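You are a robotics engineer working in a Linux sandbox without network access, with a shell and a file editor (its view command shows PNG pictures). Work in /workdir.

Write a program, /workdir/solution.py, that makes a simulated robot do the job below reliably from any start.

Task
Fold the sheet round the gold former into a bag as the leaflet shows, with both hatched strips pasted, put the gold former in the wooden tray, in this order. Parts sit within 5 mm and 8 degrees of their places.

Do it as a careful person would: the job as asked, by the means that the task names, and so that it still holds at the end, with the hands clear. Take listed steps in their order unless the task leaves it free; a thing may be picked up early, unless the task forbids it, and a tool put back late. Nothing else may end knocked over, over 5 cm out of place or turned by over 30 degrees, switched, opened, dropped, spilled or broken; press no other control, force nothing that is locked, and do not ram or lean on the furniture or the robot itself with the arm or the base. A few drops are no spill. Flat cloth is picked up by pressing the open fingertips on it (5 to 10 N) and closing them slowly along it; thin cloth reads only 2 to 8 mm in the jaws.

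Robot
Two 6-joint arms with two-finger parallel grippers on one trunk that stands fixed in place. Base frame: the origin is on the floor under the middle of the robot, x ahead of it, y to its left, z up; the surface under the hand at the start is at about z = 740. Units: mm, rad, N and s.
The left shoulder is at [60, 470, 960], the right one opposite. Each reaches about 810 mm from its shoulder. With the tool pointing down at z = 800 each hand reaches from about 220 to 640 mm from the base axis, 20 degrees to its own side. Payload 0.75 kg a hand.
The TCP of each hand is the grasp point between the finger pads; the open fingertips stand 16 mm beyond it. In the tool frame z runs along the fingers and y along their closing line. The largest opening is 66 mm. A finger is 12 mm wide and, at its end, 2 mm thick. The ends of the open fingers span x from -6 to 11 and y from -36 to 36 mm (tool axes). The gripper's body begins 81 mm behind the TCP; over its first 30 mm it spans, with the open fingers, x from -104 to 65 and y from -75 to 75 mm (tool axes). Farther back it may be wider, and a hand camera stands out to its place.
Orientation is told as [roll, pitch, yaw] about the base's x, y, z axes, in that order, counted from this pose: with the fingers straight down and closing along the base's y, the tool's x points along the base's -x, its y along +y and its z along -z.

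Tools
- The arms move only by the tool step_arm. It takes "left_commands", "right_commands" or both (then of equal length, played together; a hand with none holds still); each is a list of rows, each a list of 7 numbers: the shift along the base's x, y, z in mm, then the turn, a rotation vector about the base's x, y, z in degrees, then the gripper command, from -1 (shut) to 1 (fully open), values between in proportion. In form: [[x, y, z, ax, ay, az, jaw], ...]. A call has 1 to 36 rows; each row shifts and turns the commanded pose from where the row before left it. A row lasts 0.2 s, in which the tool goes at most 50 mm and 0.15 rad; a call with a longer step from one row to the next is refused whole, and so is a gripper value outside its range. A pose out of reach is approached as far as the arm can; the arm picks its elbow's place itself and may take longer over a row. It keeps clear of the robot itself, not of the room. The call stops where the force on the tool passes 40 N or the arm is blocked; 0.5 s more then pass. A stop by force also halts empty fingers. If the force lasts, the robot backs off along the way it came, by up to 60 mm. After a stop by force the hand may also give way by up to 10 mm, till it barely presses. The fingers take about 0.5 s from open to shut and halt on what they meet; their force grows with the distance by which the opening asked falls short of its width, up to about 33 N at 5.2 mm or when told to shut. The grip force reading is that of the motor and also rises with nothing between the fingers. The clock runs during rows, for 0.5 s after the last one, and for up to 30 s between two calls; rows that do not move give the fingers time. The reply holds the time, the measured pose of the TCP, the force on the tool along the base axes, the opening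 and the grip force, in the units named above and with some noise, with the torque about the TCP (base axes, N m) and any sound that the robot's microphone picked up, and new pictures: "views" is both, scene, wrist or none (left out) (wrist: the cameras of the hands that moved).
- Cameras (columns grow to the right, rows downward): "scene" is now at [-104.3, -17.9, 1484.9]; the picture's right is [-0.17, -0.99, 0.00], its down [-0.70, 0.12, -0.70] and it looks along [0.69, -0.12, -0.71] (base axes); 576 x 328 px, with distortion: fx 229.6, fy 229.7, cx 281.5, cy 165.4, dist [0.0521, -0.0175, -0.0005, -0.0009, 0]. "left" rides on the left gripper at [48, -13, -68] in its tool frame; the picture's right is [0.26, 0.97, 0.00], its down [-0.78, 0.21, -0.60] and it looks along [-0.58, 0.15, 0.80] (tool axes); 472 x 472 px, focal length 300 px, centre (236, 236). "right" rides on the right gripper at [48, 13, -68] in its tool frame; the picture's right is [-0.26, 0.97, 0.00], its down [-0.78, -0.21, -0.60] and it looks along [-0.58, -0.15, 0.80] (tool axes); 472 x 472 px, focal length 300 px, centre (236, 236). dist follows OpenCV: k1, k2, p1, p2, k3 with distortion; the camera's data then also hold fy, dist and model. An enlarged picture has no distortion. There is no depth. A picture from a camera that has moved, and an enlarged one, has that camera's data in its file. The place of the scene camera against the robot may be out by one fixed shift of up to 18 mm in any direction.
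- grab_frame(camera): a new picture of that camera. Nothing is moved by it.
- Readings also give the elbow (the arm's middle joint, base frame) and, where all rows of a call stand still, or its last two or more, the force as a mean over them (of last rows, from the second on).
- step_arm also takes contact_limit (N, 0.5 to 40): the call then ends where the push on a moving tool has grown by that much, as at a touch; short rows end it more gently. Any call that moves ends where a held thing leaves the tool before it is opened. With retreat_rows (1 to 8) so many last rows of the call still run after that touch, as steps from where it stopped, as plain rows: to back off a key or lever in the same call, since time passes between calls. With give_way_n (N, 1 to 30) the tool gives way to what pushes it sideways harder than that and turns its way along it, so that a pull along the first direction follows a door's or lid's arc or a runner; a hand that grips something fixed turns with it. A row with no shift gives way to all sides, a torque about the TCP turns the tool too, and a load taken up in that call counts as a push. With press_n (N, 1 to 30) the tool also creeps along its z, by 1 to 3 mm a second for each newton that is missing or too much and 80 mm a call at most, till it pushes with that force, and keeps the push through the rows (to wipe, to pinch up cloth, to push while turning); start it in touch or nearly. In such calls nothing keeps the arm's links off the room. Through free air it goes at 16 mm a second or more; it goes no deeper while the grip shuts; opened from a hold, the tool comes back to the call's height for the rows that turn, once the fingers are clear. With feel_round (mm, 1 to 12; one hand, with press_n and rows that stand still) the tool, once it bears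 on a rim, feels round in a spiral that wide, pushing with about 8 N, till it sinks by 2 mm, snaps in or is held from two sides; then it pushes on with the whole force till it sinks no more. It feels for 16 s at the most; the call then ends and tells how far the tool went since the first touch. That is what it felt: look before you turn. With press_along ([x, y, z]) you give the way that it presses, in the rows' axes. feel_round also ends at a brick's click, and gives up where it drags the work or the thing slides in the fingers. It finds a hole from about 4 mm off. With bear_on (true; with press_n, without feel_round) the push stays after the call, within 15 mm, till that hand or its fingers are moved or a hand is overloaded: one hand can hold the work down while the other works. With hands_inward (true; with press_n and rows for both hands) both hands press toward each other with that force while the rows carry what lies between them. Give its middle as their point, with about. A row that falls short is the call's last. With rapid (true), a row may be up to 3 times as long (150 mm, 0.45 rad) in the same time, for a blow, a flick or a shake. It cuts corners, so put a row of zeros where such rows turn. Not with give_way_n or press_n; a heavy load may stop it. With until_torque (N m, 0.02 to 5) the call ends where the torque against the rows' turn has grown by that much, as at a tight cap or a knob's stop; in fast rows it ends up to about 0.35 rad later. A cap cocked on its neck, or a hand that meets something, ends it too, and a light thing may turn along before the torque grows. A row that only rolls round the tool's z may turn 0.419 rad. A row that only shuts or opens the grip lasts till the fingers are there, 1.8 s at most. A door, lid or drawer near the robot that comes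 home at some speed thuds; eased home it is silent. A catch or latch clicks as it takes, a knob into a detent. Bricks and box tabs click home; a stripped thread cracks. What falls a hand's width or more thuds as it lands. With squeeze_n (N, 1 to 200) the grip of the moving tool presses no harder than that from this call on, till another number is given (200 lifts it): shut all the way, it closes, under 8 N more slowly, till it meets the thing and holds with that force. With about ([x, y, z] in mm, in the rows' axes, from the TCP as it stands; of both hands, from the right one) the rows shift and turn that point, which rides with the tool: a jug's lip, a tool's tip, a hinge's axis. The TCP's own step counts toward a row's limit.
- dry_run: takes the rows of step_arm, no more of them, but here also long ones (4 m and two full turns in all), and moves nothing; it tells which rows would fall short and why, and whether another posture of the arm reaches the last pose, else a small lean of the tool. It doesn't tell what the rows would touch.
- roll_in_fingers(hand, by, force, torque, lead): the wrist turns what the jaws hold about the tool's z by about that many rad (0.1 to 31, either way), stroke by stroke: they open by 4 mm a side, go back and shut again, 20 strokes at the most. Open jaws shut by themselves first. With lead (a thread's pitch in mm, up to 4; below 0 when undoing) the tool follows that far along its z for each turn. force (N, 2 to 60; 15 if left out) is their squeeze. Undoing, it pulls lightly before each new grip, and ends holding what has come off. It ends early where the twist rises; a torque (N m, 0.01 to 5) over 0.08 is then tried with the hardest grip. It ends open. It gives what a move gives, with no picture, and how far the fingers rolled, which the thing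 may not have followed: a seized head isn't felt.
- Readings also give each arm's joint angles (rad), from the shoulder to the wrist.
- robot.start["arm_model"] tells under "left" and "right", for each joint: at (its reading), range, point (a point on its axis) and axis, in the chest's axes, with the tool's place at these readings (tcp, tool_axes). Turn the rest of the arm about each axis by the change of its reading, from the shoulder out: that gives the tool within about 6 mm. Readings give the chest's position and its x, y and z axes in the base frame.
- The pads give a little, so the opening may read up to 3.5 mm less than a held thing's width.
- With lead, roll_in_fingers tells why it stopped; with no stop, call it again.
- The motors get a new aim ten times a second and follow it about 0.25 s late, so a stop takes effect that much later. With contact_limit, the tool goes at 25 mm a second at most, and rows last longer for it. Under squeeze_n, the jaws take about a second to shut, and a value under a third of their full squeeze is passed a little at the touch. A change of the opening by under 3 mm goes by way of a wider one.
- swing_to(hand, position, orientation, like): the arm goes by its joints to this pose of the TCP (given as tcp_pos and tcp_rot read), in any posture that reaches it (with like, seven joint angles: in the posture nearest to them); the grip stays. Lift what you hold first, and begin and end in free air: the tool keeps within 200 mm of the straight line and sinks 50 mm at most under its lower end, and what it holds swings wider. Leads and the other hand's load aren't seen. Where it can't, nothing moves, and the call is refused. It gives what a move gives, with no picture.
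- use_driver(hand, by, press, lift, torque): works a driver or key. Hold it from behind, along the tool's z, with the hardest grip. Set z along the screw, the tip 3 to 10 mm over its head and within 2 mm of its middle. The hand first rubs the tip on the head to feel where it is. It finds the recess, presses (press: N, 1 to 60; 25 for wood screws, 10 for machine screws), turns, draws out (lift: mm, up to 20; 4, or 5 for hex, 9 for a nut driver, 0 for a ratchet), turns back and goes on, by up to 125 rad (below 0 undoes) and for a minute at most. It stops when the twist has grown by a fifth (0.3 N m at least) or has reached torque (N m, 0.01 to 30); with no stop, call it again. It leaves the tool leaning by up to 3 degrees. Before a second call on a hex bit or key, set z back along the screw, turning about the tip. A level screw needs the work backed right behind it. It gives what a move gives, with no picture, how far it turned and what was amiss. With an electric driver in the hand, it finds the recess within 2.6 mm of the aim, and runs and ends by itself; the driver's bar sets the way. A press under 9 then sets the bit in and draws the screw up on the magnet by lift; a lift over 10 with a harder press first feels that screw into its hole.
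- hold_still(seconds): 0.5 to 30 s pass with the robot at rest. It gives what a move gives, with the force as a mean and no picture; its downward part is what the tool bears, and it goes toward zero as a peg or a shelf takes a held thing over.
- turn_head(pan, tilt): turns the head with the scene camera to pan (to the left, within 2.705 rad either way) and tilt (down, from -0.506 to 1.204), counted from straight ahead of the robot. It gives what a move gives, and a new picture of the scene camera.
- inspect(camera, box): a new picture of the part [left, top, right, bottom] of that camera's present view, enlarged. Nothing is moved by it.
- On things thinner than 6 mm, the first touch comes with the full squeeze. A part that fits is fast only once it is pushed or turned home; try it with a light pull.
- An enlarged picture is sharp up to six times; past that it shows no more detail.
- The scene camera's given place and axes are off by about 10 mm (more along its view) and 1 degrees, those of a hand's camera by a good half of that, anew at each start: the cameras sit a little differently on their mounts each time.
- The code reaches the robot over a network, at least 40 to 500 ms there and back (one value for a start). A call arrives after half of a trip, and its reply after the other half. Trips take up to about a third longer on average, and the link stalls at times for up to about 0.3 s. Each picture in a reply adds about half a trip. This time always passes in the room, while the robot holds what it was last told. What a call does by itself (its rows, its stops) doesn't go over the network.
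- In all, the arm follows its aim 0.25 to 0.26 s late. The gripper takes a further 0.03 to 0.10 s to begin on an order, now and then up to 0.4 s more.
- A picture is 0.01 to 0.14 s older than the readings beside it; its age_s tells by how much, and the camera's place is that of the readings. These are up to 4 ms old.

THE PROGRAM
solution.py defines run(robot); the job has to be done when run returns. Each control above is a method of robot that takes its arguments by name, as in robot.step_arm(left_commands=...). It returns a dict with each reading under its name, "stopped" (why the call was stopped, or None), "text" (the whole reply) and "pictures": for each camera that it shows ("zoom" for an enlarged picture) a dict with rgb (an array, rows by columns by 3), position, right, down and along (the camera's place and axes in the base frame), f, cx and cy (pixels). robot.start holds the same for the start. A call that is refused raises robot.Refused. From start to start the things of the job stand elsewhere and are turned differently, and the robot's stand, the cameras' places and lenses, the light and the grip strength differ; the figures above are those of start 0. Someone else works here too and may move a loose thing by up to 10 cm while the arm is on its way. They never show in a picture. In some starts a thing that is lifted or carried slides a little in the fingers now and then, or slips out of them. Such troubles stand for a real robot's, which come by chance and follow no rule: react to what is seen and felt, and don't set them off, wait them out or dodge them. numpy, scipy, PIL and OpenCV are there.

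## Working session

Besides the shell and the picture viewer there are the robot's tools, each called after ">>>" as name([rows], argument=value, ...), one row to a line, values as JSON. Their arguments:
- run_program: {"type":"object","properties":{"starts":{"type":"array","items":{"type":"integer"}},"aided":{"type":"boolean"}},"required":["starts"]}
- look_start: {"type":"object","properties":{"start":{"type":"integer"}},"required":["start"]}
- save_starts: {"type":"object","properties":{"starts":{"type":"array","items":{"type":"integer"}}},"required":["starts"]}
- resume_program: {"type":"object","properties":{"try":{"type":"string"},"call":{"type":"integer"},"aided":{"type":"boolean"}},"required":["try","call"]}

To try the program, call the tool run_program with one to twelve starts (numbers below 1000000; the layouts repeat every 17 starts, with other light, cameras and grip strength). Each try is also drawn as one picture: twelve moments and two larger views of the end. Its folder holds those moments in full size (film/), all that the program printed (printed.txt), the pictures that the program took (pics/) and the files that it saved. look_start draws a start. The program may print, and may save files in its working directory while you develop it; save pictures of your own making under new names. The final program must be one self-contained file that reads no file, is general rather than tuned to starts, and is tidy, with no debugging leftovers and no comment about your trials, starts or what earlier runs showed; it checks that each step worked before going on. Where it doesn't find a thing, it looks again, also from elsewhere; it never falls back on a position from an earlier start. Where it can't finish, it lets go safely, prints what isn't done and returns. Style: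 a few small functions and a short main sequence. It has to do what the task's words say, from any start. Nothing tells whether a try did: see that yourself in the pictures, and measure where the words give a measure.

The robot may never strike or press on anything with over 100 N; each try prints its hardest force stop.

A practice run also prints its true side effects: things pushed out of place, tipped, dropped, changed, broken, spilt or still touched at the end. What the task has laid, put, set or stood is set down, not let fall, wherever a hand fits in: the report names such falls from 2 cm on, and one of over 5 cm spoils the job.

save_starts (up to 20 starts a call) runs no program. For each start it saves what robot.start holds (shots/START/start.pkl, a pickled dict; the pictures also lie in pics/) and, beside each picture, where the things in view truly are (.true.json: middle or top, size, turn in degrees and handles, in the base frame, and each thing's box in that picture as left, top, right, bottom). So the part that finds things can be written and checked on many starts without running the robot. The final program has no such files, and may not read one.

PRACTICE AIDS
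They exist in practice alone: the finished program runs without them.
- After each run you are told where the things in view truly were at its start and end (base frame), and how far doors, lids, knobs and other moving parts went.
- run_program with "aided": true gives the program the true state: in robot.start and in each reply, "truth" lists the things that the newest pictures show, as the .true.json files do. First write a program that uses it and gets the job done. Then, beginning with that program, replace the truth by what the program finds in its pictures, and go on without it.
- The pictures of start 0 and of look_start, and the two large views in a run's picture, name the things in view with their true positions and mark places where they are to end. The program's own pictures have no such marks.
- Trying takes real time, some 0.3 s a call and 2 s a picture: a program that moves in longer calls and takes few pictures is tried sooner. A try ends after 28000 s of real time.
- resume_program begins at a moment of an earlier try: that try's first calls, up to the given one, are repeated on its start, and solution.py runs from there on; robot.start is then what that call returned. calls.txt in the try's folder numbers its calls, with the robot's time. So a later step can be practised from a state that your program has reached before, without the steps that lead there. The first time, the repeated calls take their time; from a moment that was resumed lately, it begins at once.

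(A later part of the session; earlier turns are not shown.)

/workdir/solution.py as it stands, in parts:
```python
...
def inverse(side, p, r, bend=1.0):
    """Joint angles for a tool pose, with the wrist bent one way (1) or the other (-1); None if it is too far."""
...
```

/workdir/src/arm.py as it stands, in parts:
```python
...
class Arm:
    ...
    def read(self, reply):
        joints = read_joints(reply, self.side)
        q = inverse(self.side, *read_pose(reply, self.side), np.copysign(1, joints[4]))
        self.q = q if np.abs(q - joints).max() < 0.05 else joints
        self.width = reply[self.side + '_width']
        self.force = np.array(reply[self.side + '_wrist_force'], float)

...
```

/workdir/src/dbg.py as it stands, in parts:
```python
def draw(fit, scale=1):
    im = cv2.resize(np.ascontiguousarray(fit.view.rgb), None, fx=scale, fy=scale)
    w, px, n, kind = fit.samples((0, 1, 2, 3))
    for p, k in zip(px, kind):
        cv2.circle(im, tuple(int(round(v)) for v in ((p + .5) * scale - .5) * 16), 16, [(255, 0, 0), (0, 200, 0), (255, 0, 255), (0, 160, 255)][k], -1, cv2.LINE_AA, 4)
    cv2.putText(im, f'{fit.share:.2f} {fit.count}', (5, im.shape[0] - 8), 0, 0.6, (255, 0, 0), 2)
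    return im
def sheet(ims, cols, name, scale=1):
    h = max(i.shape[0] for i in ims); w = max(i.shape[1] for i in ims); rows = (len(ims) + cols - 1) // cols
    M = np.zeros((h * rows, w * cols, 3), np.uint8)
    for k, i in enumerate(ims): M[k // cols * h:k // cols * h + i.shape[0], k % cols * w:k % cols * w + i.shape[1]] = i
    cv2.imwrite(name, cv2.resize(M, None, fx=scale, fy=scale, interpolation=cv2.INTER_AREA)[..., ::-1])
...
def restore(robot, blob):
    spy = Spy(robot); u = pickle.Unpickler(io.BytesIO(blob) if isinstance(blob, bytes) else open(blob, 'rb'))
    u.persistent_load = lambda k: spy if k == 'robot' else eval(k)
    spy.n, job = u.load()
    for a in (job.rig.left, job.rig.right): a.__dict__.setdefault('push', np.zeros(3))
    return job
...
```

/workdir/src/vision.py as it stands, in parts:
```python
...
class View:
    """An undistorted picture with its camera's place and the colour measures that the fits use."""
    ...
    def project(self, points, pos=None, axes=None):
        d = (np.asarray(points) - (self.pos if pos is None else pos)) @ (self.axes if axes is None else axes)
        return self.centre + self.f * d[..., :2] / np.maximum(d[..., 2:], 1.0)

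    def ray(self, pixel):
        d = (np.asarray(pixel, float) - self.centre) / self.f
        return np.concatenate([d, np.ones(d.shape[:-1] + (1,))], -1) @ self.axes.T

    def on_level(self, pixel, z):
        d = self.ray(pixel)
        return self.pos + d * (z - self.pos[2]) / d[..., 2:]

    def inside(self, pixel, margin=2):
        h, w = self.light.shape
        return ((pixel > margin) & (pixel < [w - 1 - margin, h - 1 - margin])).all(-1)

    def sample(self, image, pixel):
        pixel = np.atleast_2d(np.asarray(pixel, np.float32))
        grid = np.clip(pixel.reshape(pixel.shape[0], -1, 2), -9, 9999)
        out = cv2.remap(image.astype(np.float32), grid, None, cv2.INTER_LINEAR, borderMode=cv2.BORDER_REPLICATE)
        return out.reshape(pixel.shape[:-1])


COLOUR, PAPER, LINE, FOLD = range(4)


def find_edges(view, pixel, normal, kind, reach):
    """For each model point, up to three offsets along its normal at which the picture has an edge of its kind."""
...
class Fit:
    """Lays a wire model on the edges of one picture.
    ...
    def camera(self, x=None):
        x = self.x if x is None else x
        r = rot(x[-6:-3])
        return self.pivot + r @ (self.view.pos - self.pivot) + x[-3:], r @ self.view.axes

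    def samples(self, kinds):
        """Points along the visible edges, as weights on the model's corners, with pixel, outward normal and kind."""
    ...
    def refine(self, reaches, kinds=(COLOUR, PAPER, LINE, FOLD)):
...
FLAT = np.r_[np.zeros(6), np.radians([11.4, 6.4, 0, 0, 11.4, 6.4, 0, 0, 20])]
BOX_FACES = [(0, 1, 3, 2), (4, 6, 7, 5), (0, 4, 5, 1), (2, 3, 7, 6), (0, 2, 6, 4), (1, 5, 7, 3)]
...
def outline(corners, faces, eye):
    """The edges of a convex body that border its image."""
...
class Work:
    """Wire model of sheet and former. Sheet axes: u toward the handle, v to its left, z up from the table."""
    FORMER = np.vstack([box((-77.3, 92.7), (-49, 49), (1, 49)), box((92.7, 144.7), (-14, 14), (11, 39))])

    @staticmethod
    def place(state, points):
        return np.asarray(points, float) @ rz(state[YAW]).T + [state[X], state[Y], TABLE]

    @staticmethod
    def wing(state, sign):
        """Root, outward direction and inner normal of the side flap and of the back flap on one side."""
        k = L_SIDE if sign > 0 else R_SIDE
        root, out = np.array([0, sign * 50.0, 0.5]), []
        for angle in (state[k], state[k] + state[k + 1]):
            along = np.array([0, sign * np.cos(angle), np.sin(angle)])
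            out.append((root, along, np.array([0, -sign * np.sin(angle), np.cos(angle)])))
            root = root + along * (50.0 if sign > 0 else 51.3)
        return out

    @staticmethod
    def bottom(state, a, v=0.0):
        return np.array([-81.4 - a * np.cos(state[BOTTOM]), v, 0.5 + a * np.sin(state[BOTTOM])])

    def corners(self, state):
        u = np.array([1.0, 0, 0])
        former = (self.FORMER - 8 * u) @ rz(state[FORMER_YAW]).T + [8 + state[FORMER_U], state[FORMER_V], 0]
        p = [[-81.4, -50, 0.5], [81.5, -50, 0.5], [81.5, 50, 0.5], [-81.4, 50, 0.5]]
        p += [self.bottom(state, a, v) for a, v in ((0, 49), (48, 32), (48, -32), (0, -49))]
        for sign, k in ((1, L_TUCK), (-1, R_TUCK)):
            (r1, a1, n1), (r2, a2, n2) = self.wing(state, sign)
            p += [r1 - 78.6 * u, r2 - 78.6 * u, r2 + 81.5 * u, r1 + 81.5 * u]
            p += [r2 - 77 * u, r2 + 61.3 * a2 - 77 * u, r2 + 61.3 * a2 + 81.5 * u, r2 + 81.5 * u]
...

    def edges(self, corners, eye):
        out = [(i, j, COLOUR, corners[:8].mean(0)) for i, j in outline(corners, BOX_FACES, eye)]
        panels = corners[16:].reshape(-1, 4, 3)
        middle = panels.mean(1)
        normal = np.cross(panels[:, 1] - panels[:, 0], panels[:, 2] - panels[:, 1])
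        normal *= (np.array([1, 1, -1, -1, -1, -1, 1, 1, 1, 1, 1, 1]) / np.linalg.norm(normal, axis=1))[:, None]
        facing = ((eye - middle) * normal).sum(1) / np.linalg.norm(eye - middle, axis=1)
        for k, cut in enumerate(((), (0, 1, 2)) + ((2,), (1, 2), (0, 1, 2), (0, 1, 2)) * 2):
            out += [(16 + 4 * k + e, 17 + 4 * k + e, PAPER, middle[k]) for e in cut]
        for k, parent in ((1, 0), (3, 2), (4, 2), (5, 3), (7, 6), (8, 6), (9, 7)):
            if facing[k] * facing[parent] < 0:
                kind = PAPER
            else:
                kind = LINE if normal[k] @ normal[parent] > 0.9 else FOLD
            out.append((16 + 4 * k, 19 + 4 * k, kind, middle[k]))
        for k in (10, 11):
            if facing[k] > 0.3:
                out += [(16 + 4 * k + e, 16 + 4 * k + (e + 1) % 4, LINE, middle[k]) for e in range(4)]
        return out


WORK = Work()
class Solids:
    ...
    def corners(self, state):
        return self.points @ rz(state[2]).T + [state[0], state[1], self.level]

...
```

```bash
cd /workdir
python - <<'E'
s=open('/workdir/src/vision.py').read()
s=s.replace('''        return self


# ---------------------------------------------------------------- the sheet and the former
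''','''        return self

    def scan(self, k, values):
        """Sets one unknown to the value at which the edges that it moves are best borne out by the picture."""
        support = []
        for value in values:
            self.x[k] = value
            moving = (self.model.corners(self.state + (np.arange(len(self.state)) == k))
                      != self.model.corners(self.state)).any(1)
            weights, pixel, normal, kind = self.samples((PAPER,))
            own = weights @ moving > 0.25
            offsets, clear = find_edges(self.view, pixel, normal, kind, 5)
            hit = np.exp(-0.5 * (np.nan_to_num(offsets, nan=9) / 2) ** 2).max(1)
            support.append((hit - 0.4)[own & clear].sum())
        self.x[k] = self.prior[k] = values[np.argmax(support)]
        return max(support)


# ---------------------------------------------------------------- the sheet and the former
''')
s=s.replace('''    def edges(self, corners, eye):
        out = [(i, j, COLOUR, corners[:8].mean(0)) for i, j in outline(corners, BOX_FACES, eye)]
        panels = corners[16:].reshape(-1, 4, 3)
        middle = panels.mean(1)
        normal = np.cross(panels[:, 1] - panels[:, 0], panels[:, 2] - panels[:, 1])
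        normal *= (np.array([1, 1, -1, -1, -1, -1, 1, 1, 1, 1, 1, 1]) / np.linalg.norm(normal, axis=1))[:, None]
        facing = ((eye - middle) * normal).sum(1) / np.linalg.norm(eye - middle, axis=1)
''','''    @staticmethod
    def panels(corners, eye):
        """Middle and inner normal of each panel, and how squarely its inner side faces the eye."""
        panels = corners[16:].reshape(-1, 4, 3)
        middle = panels.mean(1)
        normal = np.cross(panels[:, 1] - panels[:, 0], panels[:, 2] - panels[:, 1])
        normal *= (np.array([1, 1, -1, -1, -1, -1, 1, 1, 1, 1, 1, 1]) / np.linalg.norm(normal, axis=1))[:, None]
        return middle, normal, ((eye - middle) * normal).sum(1) / np.linalg.norm(eye - middle, axis=1)

    def layers(self, corners, eye):
        """The convex parts with their colours, from back to front."""
        parts = [(corners[:8], GOLD), (corners[8:16], WOOD)]
        if (eye - corners[4]) @ (corners[4] - corners[0]) < 0:
            parts.reverse()
        return parts + [(panel, WHITE) for panel in corners[16:].reshape(-1, 4, 3)[self.panels(corners, eye)[2] < 0]]

    def edges(self, corners, eye):
        out = [(i, j, COLOUR, corners[:8].mean(0)) for i, j in outline(corners, BOX_FACES, eye)]
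        middle, normal, facing = self.panels(corners, eye)
''')
s=s.replace("COLOUR, PAPER, LINE, FOLD = range(4)\n","WHITE, GOLD, WOOD = range(3)\nCOLOUR, PAPER, LINE, FOLD = range(4)  # kinds of edges\n")
open('/workdir/src/vision.py','w').write(s)
E
cat > t.py <<'E'
import json,time
for f in ('src/base','src/arm','src/vision','src/survey','src/room','src_old/bench','src/bottle','src/dbg'): exec(open(f+'.py').read())
class Fk: start={}; Refused=0
s=restore(Fk(),'runs/042_start0/points.pkl'); L=s.left
def load(p):
    d=json.load(open(p+'.json')); d['rgb']=cv2.imread(p+'.png')[...,::-1].copy(); v=View(d)
    r=v.axes@L.mount[1].T; q=inverse('left',v.pos-r@L.mount[0],r,np.sign(L.aim[4])); v.pos,v.axes=L.camera(q,L.errors); return v
import glob
P=sorted(glob.glob('runs/042_start0/pics/*left.png'))[-4:]+sorted(glob.glob('runs/041_start0/pics/*left.png'))[-3:]+sorted(glob.glob('runs/046_start0/pics/*left.png'))[-1:]
TR=[(418,72,-81,0,0,0,0,16),(413,69,-79,0,84,0,0,17),(414,68,-80,0,84,81,79,17),(414,68,-80,0,89,89,89,90),(402,77,-81,0,0,0,0,16),(404,71,-81,82,48,0,0,17),(403,70,-80,70,48,52,20,17),(416,66,-80,0,85,81,79,52)]
K=[L_TUCK,R_TUCK,L_POINT,R_POINT,BOTTOM]; ims=[]
for p,t in zip(P,TR):
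    v=load(p[:-4]); st=FLAT.copy(); st[[L_SIDE,L_BACK,R_SIDE,R_BACK]]=np.pi/2; st[:3]=t[0]+2,t[1]-2,np.radians(t[2]); st[K]=np.radians(t[3:]); t0=time.time()
    f=Fit(v,WORK,st,0,.02,4,WORK.place(st,(-80,0,25))).refine((16,8,5,3)); sup=[round(f.scan(k,np.radians(np.arange(0,91,2))),1) for k in K]
    print(t[3:],np.degrees(f.x[K]).round(),np.array(sup),round(f.share,2),f.x[-3:],round(time.time()-t0,1)); ims.append(draw(f))
sheet(ims,4,'pics/m1.png')
E
python t.py
```

```text
(0, 0, 0, 0, 16) [ 4.  0.  0.  2. 16.] [3.3 6.9 6.7 5.1 4.8] 0.69 [ 8.  -2.3 -1. ] 1.3
(0, 84, 0, 0, 17) [ 0. 60.  0.  0. 16.] [ 4.4  4.5 11.9 13.1  7.1] 0.7 [ 5.3 -3.3 -1.5] 1.3
(0, 84, 81, 79, 17) [ 0. 56. 78. 76. 18.] [2.3 6.7 5.1 5.2 7.7] 0.69 [ 7.3 -2.7 -3.5] 1.3
(0, 89, 89, 89, 90) [ 0. 52. 90. 90. 90.] [ 8.1  3.7  1.9 -1.2  3.5] 0.72 [ 7.3 -4.1 -3.6] 1.3
(0, 0, 0, 0, 16) [ 0. 56.  0.  0. 44.] [5.2 2.4 7.1 3.1 1.2] 0.7 [ 7.5 -2.1 -1.5] 1.4
(82, 48, 0, 0, 17) [78. 48.  0.  0. 16.] [ 2.2  1.6  7.1 12.1  7. ] 0.75 [ 7.3 -4.1 -1.2] 1.4
(70, 48, 52, 20, 17) [ 6. 46. 56. 18. 18.] [2.5 1.  4.7 8.  5. ] 0.76 [ 5.9 -3.6 -0.7] 1.5
(0, 85, 81, 79, 52) [ 0. 50. 20. 80. 54.] [ 6.5  1.8  2.2  4.  16.2] 0.82 [ 6.8 -4.8 -1.3] 1.4
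```

View /workdir/pics/m1.png

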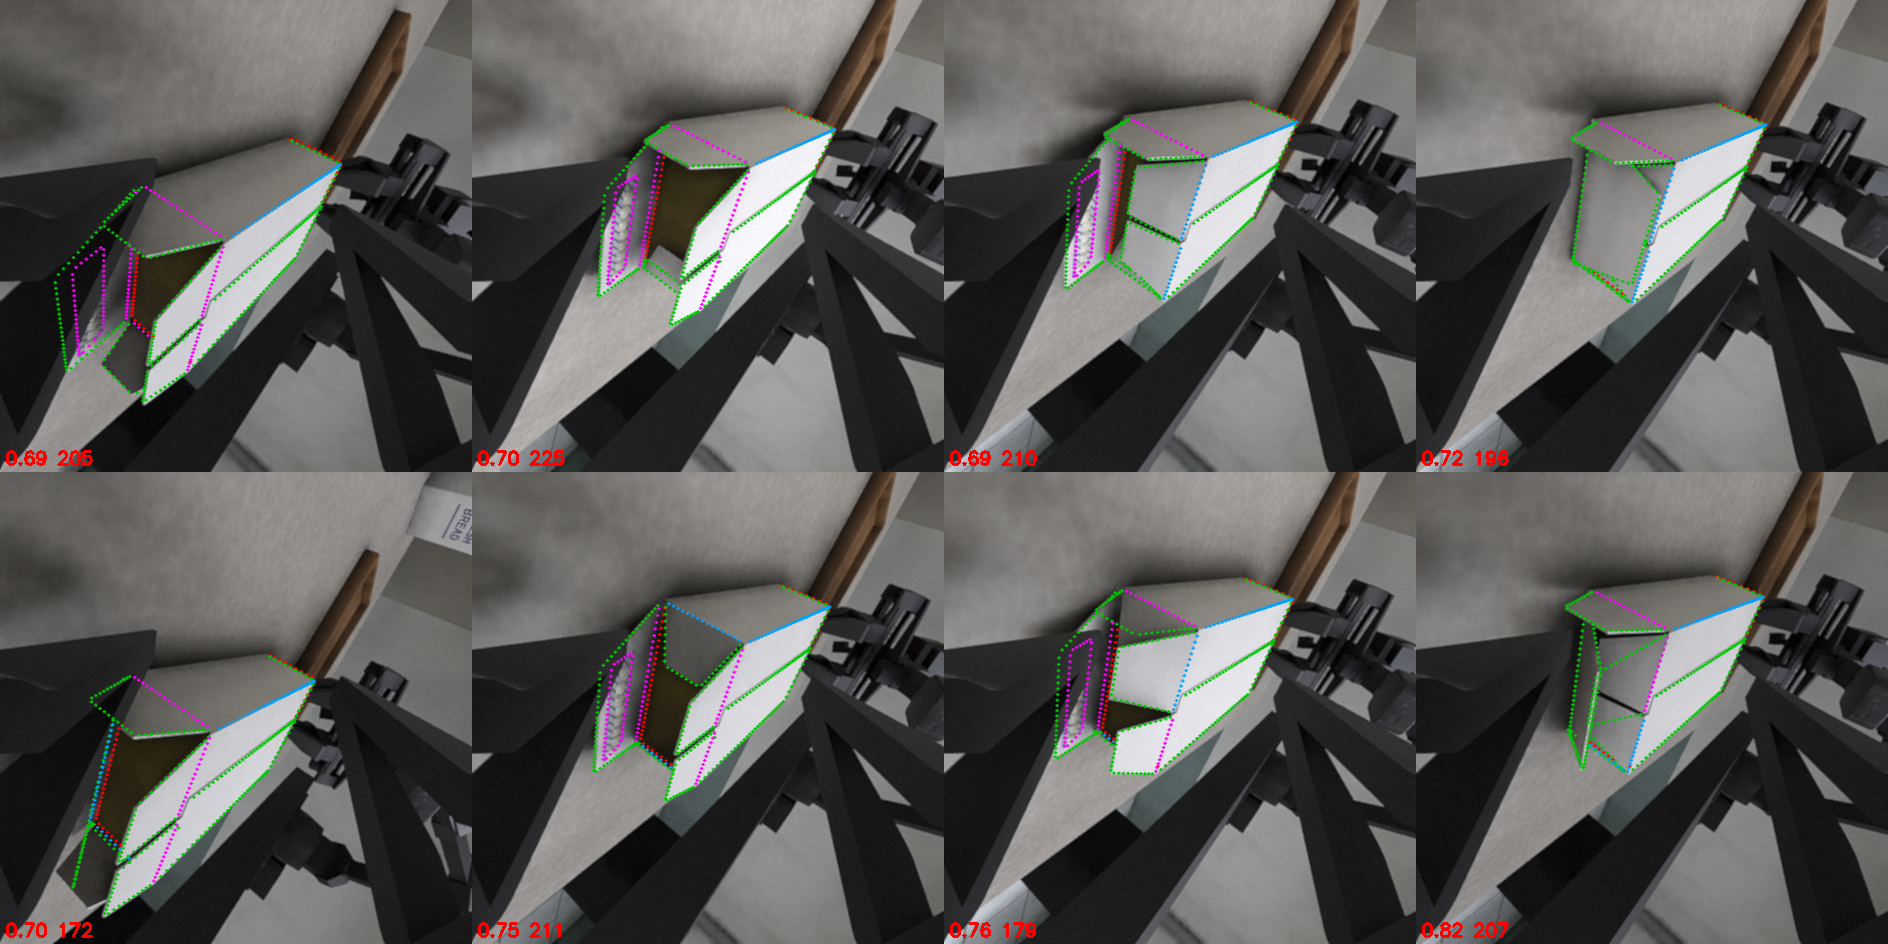

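```bash
cd /workdir && ls && wc -l src/*.py
```

```text
cal1.py
cal2.py
cal3.py
calfit.pkl
exp
fr.py
geo.py
geo2.py
lay.py
mk.sh
mont.py
off.py
pics
plan0.py
runs
shots
show.py
solution.py
src
src_old
start0
t.py
  170 src/arm.py
  115 src/base.py
  167 src/bench.py
  137 src/bottle.py
   56 src/dbg.py
   70 src/explib.py
   94 src/room.py
  130 src/survey.py
  343 src/vision.py
 1282 total
```

```bash
cd /workdir && cat src/base.py src/arm.py
```

```text
from functools import partial

import cv2
import numpy as np
from scipy.spatial import cKDTree
from scipy.spatial.distance import cdist
from scipy.spatial.transform import Rotation

TABLE = 740.0
SHOULDER = {'left': np.array([60.0, 470.0, 960.0]), 'right': np.array([60.0, -470.0, 960.0])}
SENSE = {'left': -1.0, 'right': 1.0}
UPPER, UPPER_BEND, FORE, HAND = 305.9, 0.196, 300.0, 200.0
LIMITS = np.array([[-3.054, 3.054], [-1.815, 1.221], [0.035, 3.106], [-3.054, 3.054], [-1.832, 2.199], [-3.054, 3.054]])
DOWN = np.diag([-1.0, 1.0, -1.0])
FLANGE = np.array([[0.0, 0, 1], [0, 1, 0], [-1, 0, 0]])
U, Z = np.array([1.0, 0.0, 0.0]), np.array([0.0, 0.0, 1.0])


class Trouble(Exception):
    """A step that could not be done."""


# ---------------------------------------------------------------- kinematics, for one pose or for arrays of them

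def rot(v):
    return Rotation.from_rotvec(v).as_matrix()


def rotvec(m):
    return Rotation.from_matrix(m).as_rotvec()


def about(axis, angle):
    m, i, j = np.zeros(np.shape(angle) + (3, 3)), (axis + 1) % 3, (axis + 2) % 3
    m[..., axis, axis], m[..., j, i], m[..., i, j] = 1, np.sin(angle), -np.sin(angle)
    m[..., i, i] = m[..., j, j] = np.cos(angle)
    return m


rx, ry, rz = (partial(about, axis) for axis in range(3))


def turned(r, v):
    return (r @ np.asarray(v, float)[..., None])[..., 0]


def unit(v):
    v = np.asarray(v, float)
    return v / np.linalg.norm(v)


def wrap(a):
    return (a + np.pi) % (2 * np.pi) - np.pi


def links(side, q):
    """Elbow, wrist, and the axes of the arm's plane, of the rolled forearm and of the tool."""
    s, q = SENSE[side], np.moveaxis(q, -1, 0)
    plane = rz(s * q[0])
    elbow = SHOULDER[side] + UPPER * (plane @ ry(q[1] + UPPER_BEND))[..., 2]
    forearm = plane @ ry(q[1] + q[2] - np.pi / 2) @ rx(s * q[3])
    return elbow, elbow + FORE * forearm[..., 0], plane, forearm, forearm @ ry(q[4]) @ rx(s * q[5]) @ FLANGE


def forward(side, q):
    _, wrist, _, _, r = links(side, q)
    return wrist + HAND * r[..., 2], r


def joint_axes(side, q):
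    """A point on each joint's axis (the last one is the TCP), and the axes."""
    s, (elbow, wrist, plane, forearm, r) = SENSE[side], links(side, q)
    shoulder = np.broadcast_to(SHOULDER[side], elbow.shape)
    return (np.stack([shoulder, shoulder, elbow, wrist, wrist, wrist + HAND * r[..., 2]], -2),
            np.stack([s * plane[..., 2], plane[..., 1], plane[..., 1], s * forearm[..., 0], forearm[..., 1],
                      s * r[..., 2]], -2))


def inverse(side, p, r, bend=1.0):
    """Joint angles for a tool pose, with the wrist bent one way (1) or the other (-1); NaN if it is too far."""
    s, w = SENSE[side], p - HAND * r[..., 2] - SHOULDER[side]
    d = np.linalg.norm(w, axis=-1)
    d = np.where(d < UPPER + FORE - 1, d, np.nan)
    bearing, rise = np.arctan2(w[..., 1], w[..., 0]), np.arcsin(w[..., 2] / d)
    lean = np.pi / 2 - rise - np.arccos((UPPER ** 2 + d * d - FORE ** 2) / (2 * UPPER * d))
    dip = np.arccos((FORE ** 2 + d * d - UPPER ** 2) / (2 * FORE * d)) - rise
    m = np.moveaxis(np.swapaxes(rz(bearing) @ ry(dip), -1, -2) @ r @ FLANGE.T, (-2, -1), (0, 1))
    return np.stack([s * bearing, lean - UPPER_BEND, dip + np.pi / 2 - lean + UPPER_BEND,
                     s * np.arctan2(bend * m[1, 0], -bend * m[2, 0]), bend * np.arccos(np.clip(m[0, 0], -1, 1)),
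                     s * np.arctan2(bend * m[0, 1], bend * m[0, 2])], -1)


def gravity(side, q):
    """The torque (N m) that the arm's own weight puts on each joint."""
    at, axes = joint_axes(side, q)
    torque = np.zeros(np.shape(q))
    for n, mass, share in ((2, 0.79, 0.7), (3, 0.73, 0.63), (5, 0.72, 0.48)):
        lever = (1 - share) * at[..., n - 1:n, :] + share * at[..., n:n + 1, :] - at[..., :n, :]
        torque[..., :n] += mass * 9.81e-3 * (lever[..., 0] * axes[..., :n, 1] - lever[..., 1] * axes[..., :n, 0])
    return torque


def leeway(q):
    """How far (rad) a posture is from the joints' ends, from a straight elbow and from a straight wrist."""
    ends = np.minimum(q - LIMITS[:, 0], LIMITS[:, 1] - q).min(-1)
    return np.nan_to_num(np.min([ends, q[..., 2] - 0.36, np.abs(q[..., 4]) - 0.14], 0) - 0.03, nan=-1)


def read_pose(reply, side):
    return (np.array(reply[side + '_tcp_pos'], float),
            Rotation.from_euler('xyz', reply[side + '_tcp_rot']).as_matrix() @ DOWN)


def read_joints(reply, side):
    return np.delete(np.array(reply[side + '_joint angles'], float), 2)


# ---------------------------------------------------------------- the arms

TCP, TIP = np.zeros(3), np.array([0.0, 0.0, 16.0])
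SAG = np.array([0, 3.4, 2.0, 11, 4, 0]) * 1e-3
FRICTION = np.array([3.0, 10.0, 7.5, 3.0, 4.2, 4.2]) * 1e-3
LOAD_FRICTION = np.array([0, 1.45, 0, 0, 0, 0]) * 1e-3
SOFTNESS = np.array([4, 3.85, 4, 11, 12, 40]) * 1e-3


def swing(*postures):
    """Joint path through postures, straight in the joints."""
    path = []
    for q0, q1 in zip(postures, postures[1:]):
        n = int(np.ceil(max(np.linalg.norm((q1 - q0) * [20, 20, 14, 9, 9, 8]), 1)))
        path += [q0 + (q1 - q0) * k / n for k in range(1, n + 1)]
    return path


class Arm:
    """One arm: maps true tool poses to joint readings, and leads the command by the joints' sag and friction."""

    def __init__(self, side, reply):
        self.side = side
        self.errors = np.zeros(13)  # joint zero errors, flex under load, turn and shift of the camera on its mount
        self.sent = read_pose(reply, side)
        self.read(reply)
        self.aim = self.q
        self.jaw = self.width
        self.push = np.zeros(3)  # the force (N) that the fingertips are to put on what they touch
        view, (p, r) = View(reply['pictures'][side]), self.sent
        self.mount = (view.pos - p) @ r, r.T @ view.axes
        self.sense = np.zeros(6)  # the way that each joint last went
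        self.lag = np.zeros(12)  # bias and extra friction of the joints, learned as the arm moves
        self.doubt = np.diag(np.r_[[0.003] * 6, 0.25 * FRICTION] ** 2)

    def read(self, reply):
        joints = read_joints(reply, self.side)
        q = inverse(self.side, *read_pose(reply, self.side), np.copysign(1, joints[4]))
        self.q = q if np.abs(q - joints).max() < 0.05 else joints
        self.width = reply[self.side + '_width']
        self.force = np.array(reply[self.side + '_wrist_force'], float)

    def slip(self, q, errors):
        return errors[:6] + errors[6] * gravity(self.side, q)

    def pose(self, q=None, point=TIP, errors=None):
        q = self.q if q is None else q
        p, r = forward(self.side, q + self.slip(q, self.errors if errors is None else errors))
        return p + r @ point, r

    def camera(self, q, errors):
        """Place and axes of the hand camera; without joint readings, in the tool's axes."""
        p, r = (TCP, np.eye(3)) if q is None else self.pose(q, TCP, errors)
        return p + r @ (self.mount[0] + errors[10:]), r @ rot(errors[7:10]) @ self.mount[1]

    def bearing(self, place):
        d = place[:2] - SHOULDER[self.side][:2]
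        return np.degrees(np.arctan2(d[1], d[0]))

    def solve(self, p, r, point=TIP, bend=None):
        """Joint readings that truly put this point of the tool at p; NaN where the arm has no leeway."""
        q = inverse(self.side, p - r @ point, r, bend or np.sign(self.aim[4]))
        q = wrap(q - self.slip(q, self.errors))
        return np.where(leeway(q)[..., None] > 0, q, np.nan)

    def line(self, *poses, point=TIP, step=8.0, turn=0.09):
        """Joint path through (place, orientation) pairs on straight lines."""
        path, (p0, r0) = [], self.pose(self.aim, point)
        for p1, r1 in poses:
            spin = rotvec(r1 @ r0.T)
            n = int(np.ceil(max(np.linalg.norm(p1 - p0) / step, np.linalg.norm(spin) / turn, 1)))
            path += [self.solve(p0 + (p1 - p0) * k / n, rot(spin * k / n) @ r0, point) for k in range(1, n + 1)]
            p0, r0 = p1, r1
        if not np.abs(np.diff([self.aim] + path, axis=0)).max() < 1.0:
            raise Trouble(f'the {self.side} arm does not reach {np.round(p0)}')
        return path

    def rows(self, path, ease):
        """Rows that lead each joint by its friction. With ease the lead is dropped at the end, so nothing creeps on."""
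        rows, held, sense = [], self.aim.copy(), np.zeros(6)
        for q in path + path[-1:] * 2:
            going = np.abs(q - held) > 0.12 * FRICTION
            sense[going], held[going] = np.sign(q - held)[going], q[going]
            rows += self.rows_to(q, sense)
        self.aim, self.sense = path[-1], sense
        return rows + (self.rows_to(self.aim, 0) if ease else [])

    def rows_to(self, q, sense):
        load, (at, axes) = gravity(self.side, q), joint_axes(self.side, q)
        lead = sense * (FRICTION + LOAD_FRICTION * np.abs(load) + self.lag[6:]) - SAG * load - self.lag[:6]
        p, r = forward(self.side, q + lead + SOFTNESS * (np.cross(axes, at[5] - at) @ self.push) / 1000)
        shift, spin = p - self.sent[0], rotvec(r @ self.sent[1].T)
        n = int(max(np.linalg.norm(shift) / 49, np.linalg.norm(spin) / 0.147)) + 1
        self.sent = p, r
        return [[*(shift / n).tolist(), *np.degrees(spin / n).tolist(), self.jaw_command()]] * n

    def jaw_command(self):
        return float(np.clip(self.jaw / 33 - 1, -1, 1))

    def learn(self, before):
        """Kalman update of the lag model from where a free move came to rest."""
        travel = np.abs(self.q - before)
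        moved = (self.sense != 0) & (travel > 0.003)
        h = np.hstack([np.eye(6), -np.diag(self.sense)])[moved]
        fresh = 0.35 + min(1.0, 2 * travel.max())
        self.doubt += np.diag((fresh * np.r_[[0.0015] * 6, 0.05 * FRICTION]) ** 2)
        gain = self.doubt @ h.T @ np.linalg.inv(h @ self.doubt @ h.T + 0.001 ** 2 * np.eye(len(h)))
        self.lag += gain @ np.clip(self.q - self.aim, -0.01, 0.01)[moved]
        self.lag = np.clip(self.lag, np.r_[[-0.015] * 6, -0.5 * FRICTION], np.r_[[0.015] * 6, FRICTION])
        self.doubt -= gain @ h @ self.doubt


class Rig:
    """Both arms and the calls that move them."""

    def __init__(self, robot):
        self.robot = robot
        self.left, self.right = Arm('left', robot.start), Arm('right', robot.start)

    def set_posture(self, arm, q):
        """Lets the robot take a posture by its joints; the commanded pose is then known exactly."""
        p, r = forward(arm.side, q)
        arm.read(self.robot.swing_to(hand=arm.side, position=p.tolist(), like=np.insert(q, 2, 0).tolist(),
                                     orientation=Rotation.from_matrix(r @ DOWN).as_euler('xyz').tolist()))
        arm.sent, arm.aim = (p, r), arm.q

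    def play(self, paths, free=True, ease=True, **options):
        """Runs joint paths, given by arm, together. free says that they end touching nothing."""
        before = {arm: arm.q for arm in paths}
        rows = {arm: arm.rows(path, ease) for arm, path in paths.items()}
        count = max(map(len, rows.values()))
        for r in rows.values():
            r += [[0.0] * 6 + r[-1][6:]] * (count - len(r))
        for part in np.array_split(np.arange(count), (count + 35) // 36):
            commands = {arm.side + '_commands': [r[k] for k in part] for arm, r in rows.items()}
            reply = self.robot.step_arm(**commands, **options)
            self.left.read(reply)
            self.right.read(reply)
            if reply['stopped']:
                for arm in paths:
                    arm.sent, arm.aim = read_pose(reply, arm.side), arm.q
                raise Trouble(reply['stopped'])
        for arm in paths:
            if np.abs(arm.q - arm.aim).max() > 0.2:
                self.set_posture(arm, arm.q)
                raise Trouble(f'the {arm.side} arm left its path')
            if free:
                arm.learn(before[arm])
                arm.aim = arm.q
        return reply

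    def move(self, arm, *poses, point=TIP, step=8.0, turn=0.09, within=None, **options):
        """Moves on straight lines; with within, corrects the end until the point is that near (mm)."""
        reply = self.play({arm: arm.line(*poses, point=point, step=step, turn=turn)}, **options)
        for _ in range(2 if within else 0):
            if np.linalg.norm(arm.pose(point=point)[0] - poses[-1][0]) > within:
                reply = self.play({arm: arm.line(poses[-1], point=point)}, **options)
        return reply

    def grip(self, arm, opening, **options):
        arm.jaw = opening
        arm.read(self.robot.step_arm(**{arm.side + '_commands': [[0.0] * 6 + [arm.jaw_command()]] * 5}, **options))
        return arm.width


def hand(heading, tilt, roll=0.0):
    """Tool orientation (degrees): the fingers lean from straight down toward heading, rolled about their own axis."""
    return rz(np.radians(heading)) @ ry(-np.radians(tilt)) @ rz(np.radians(roll)) @ DOWN
```

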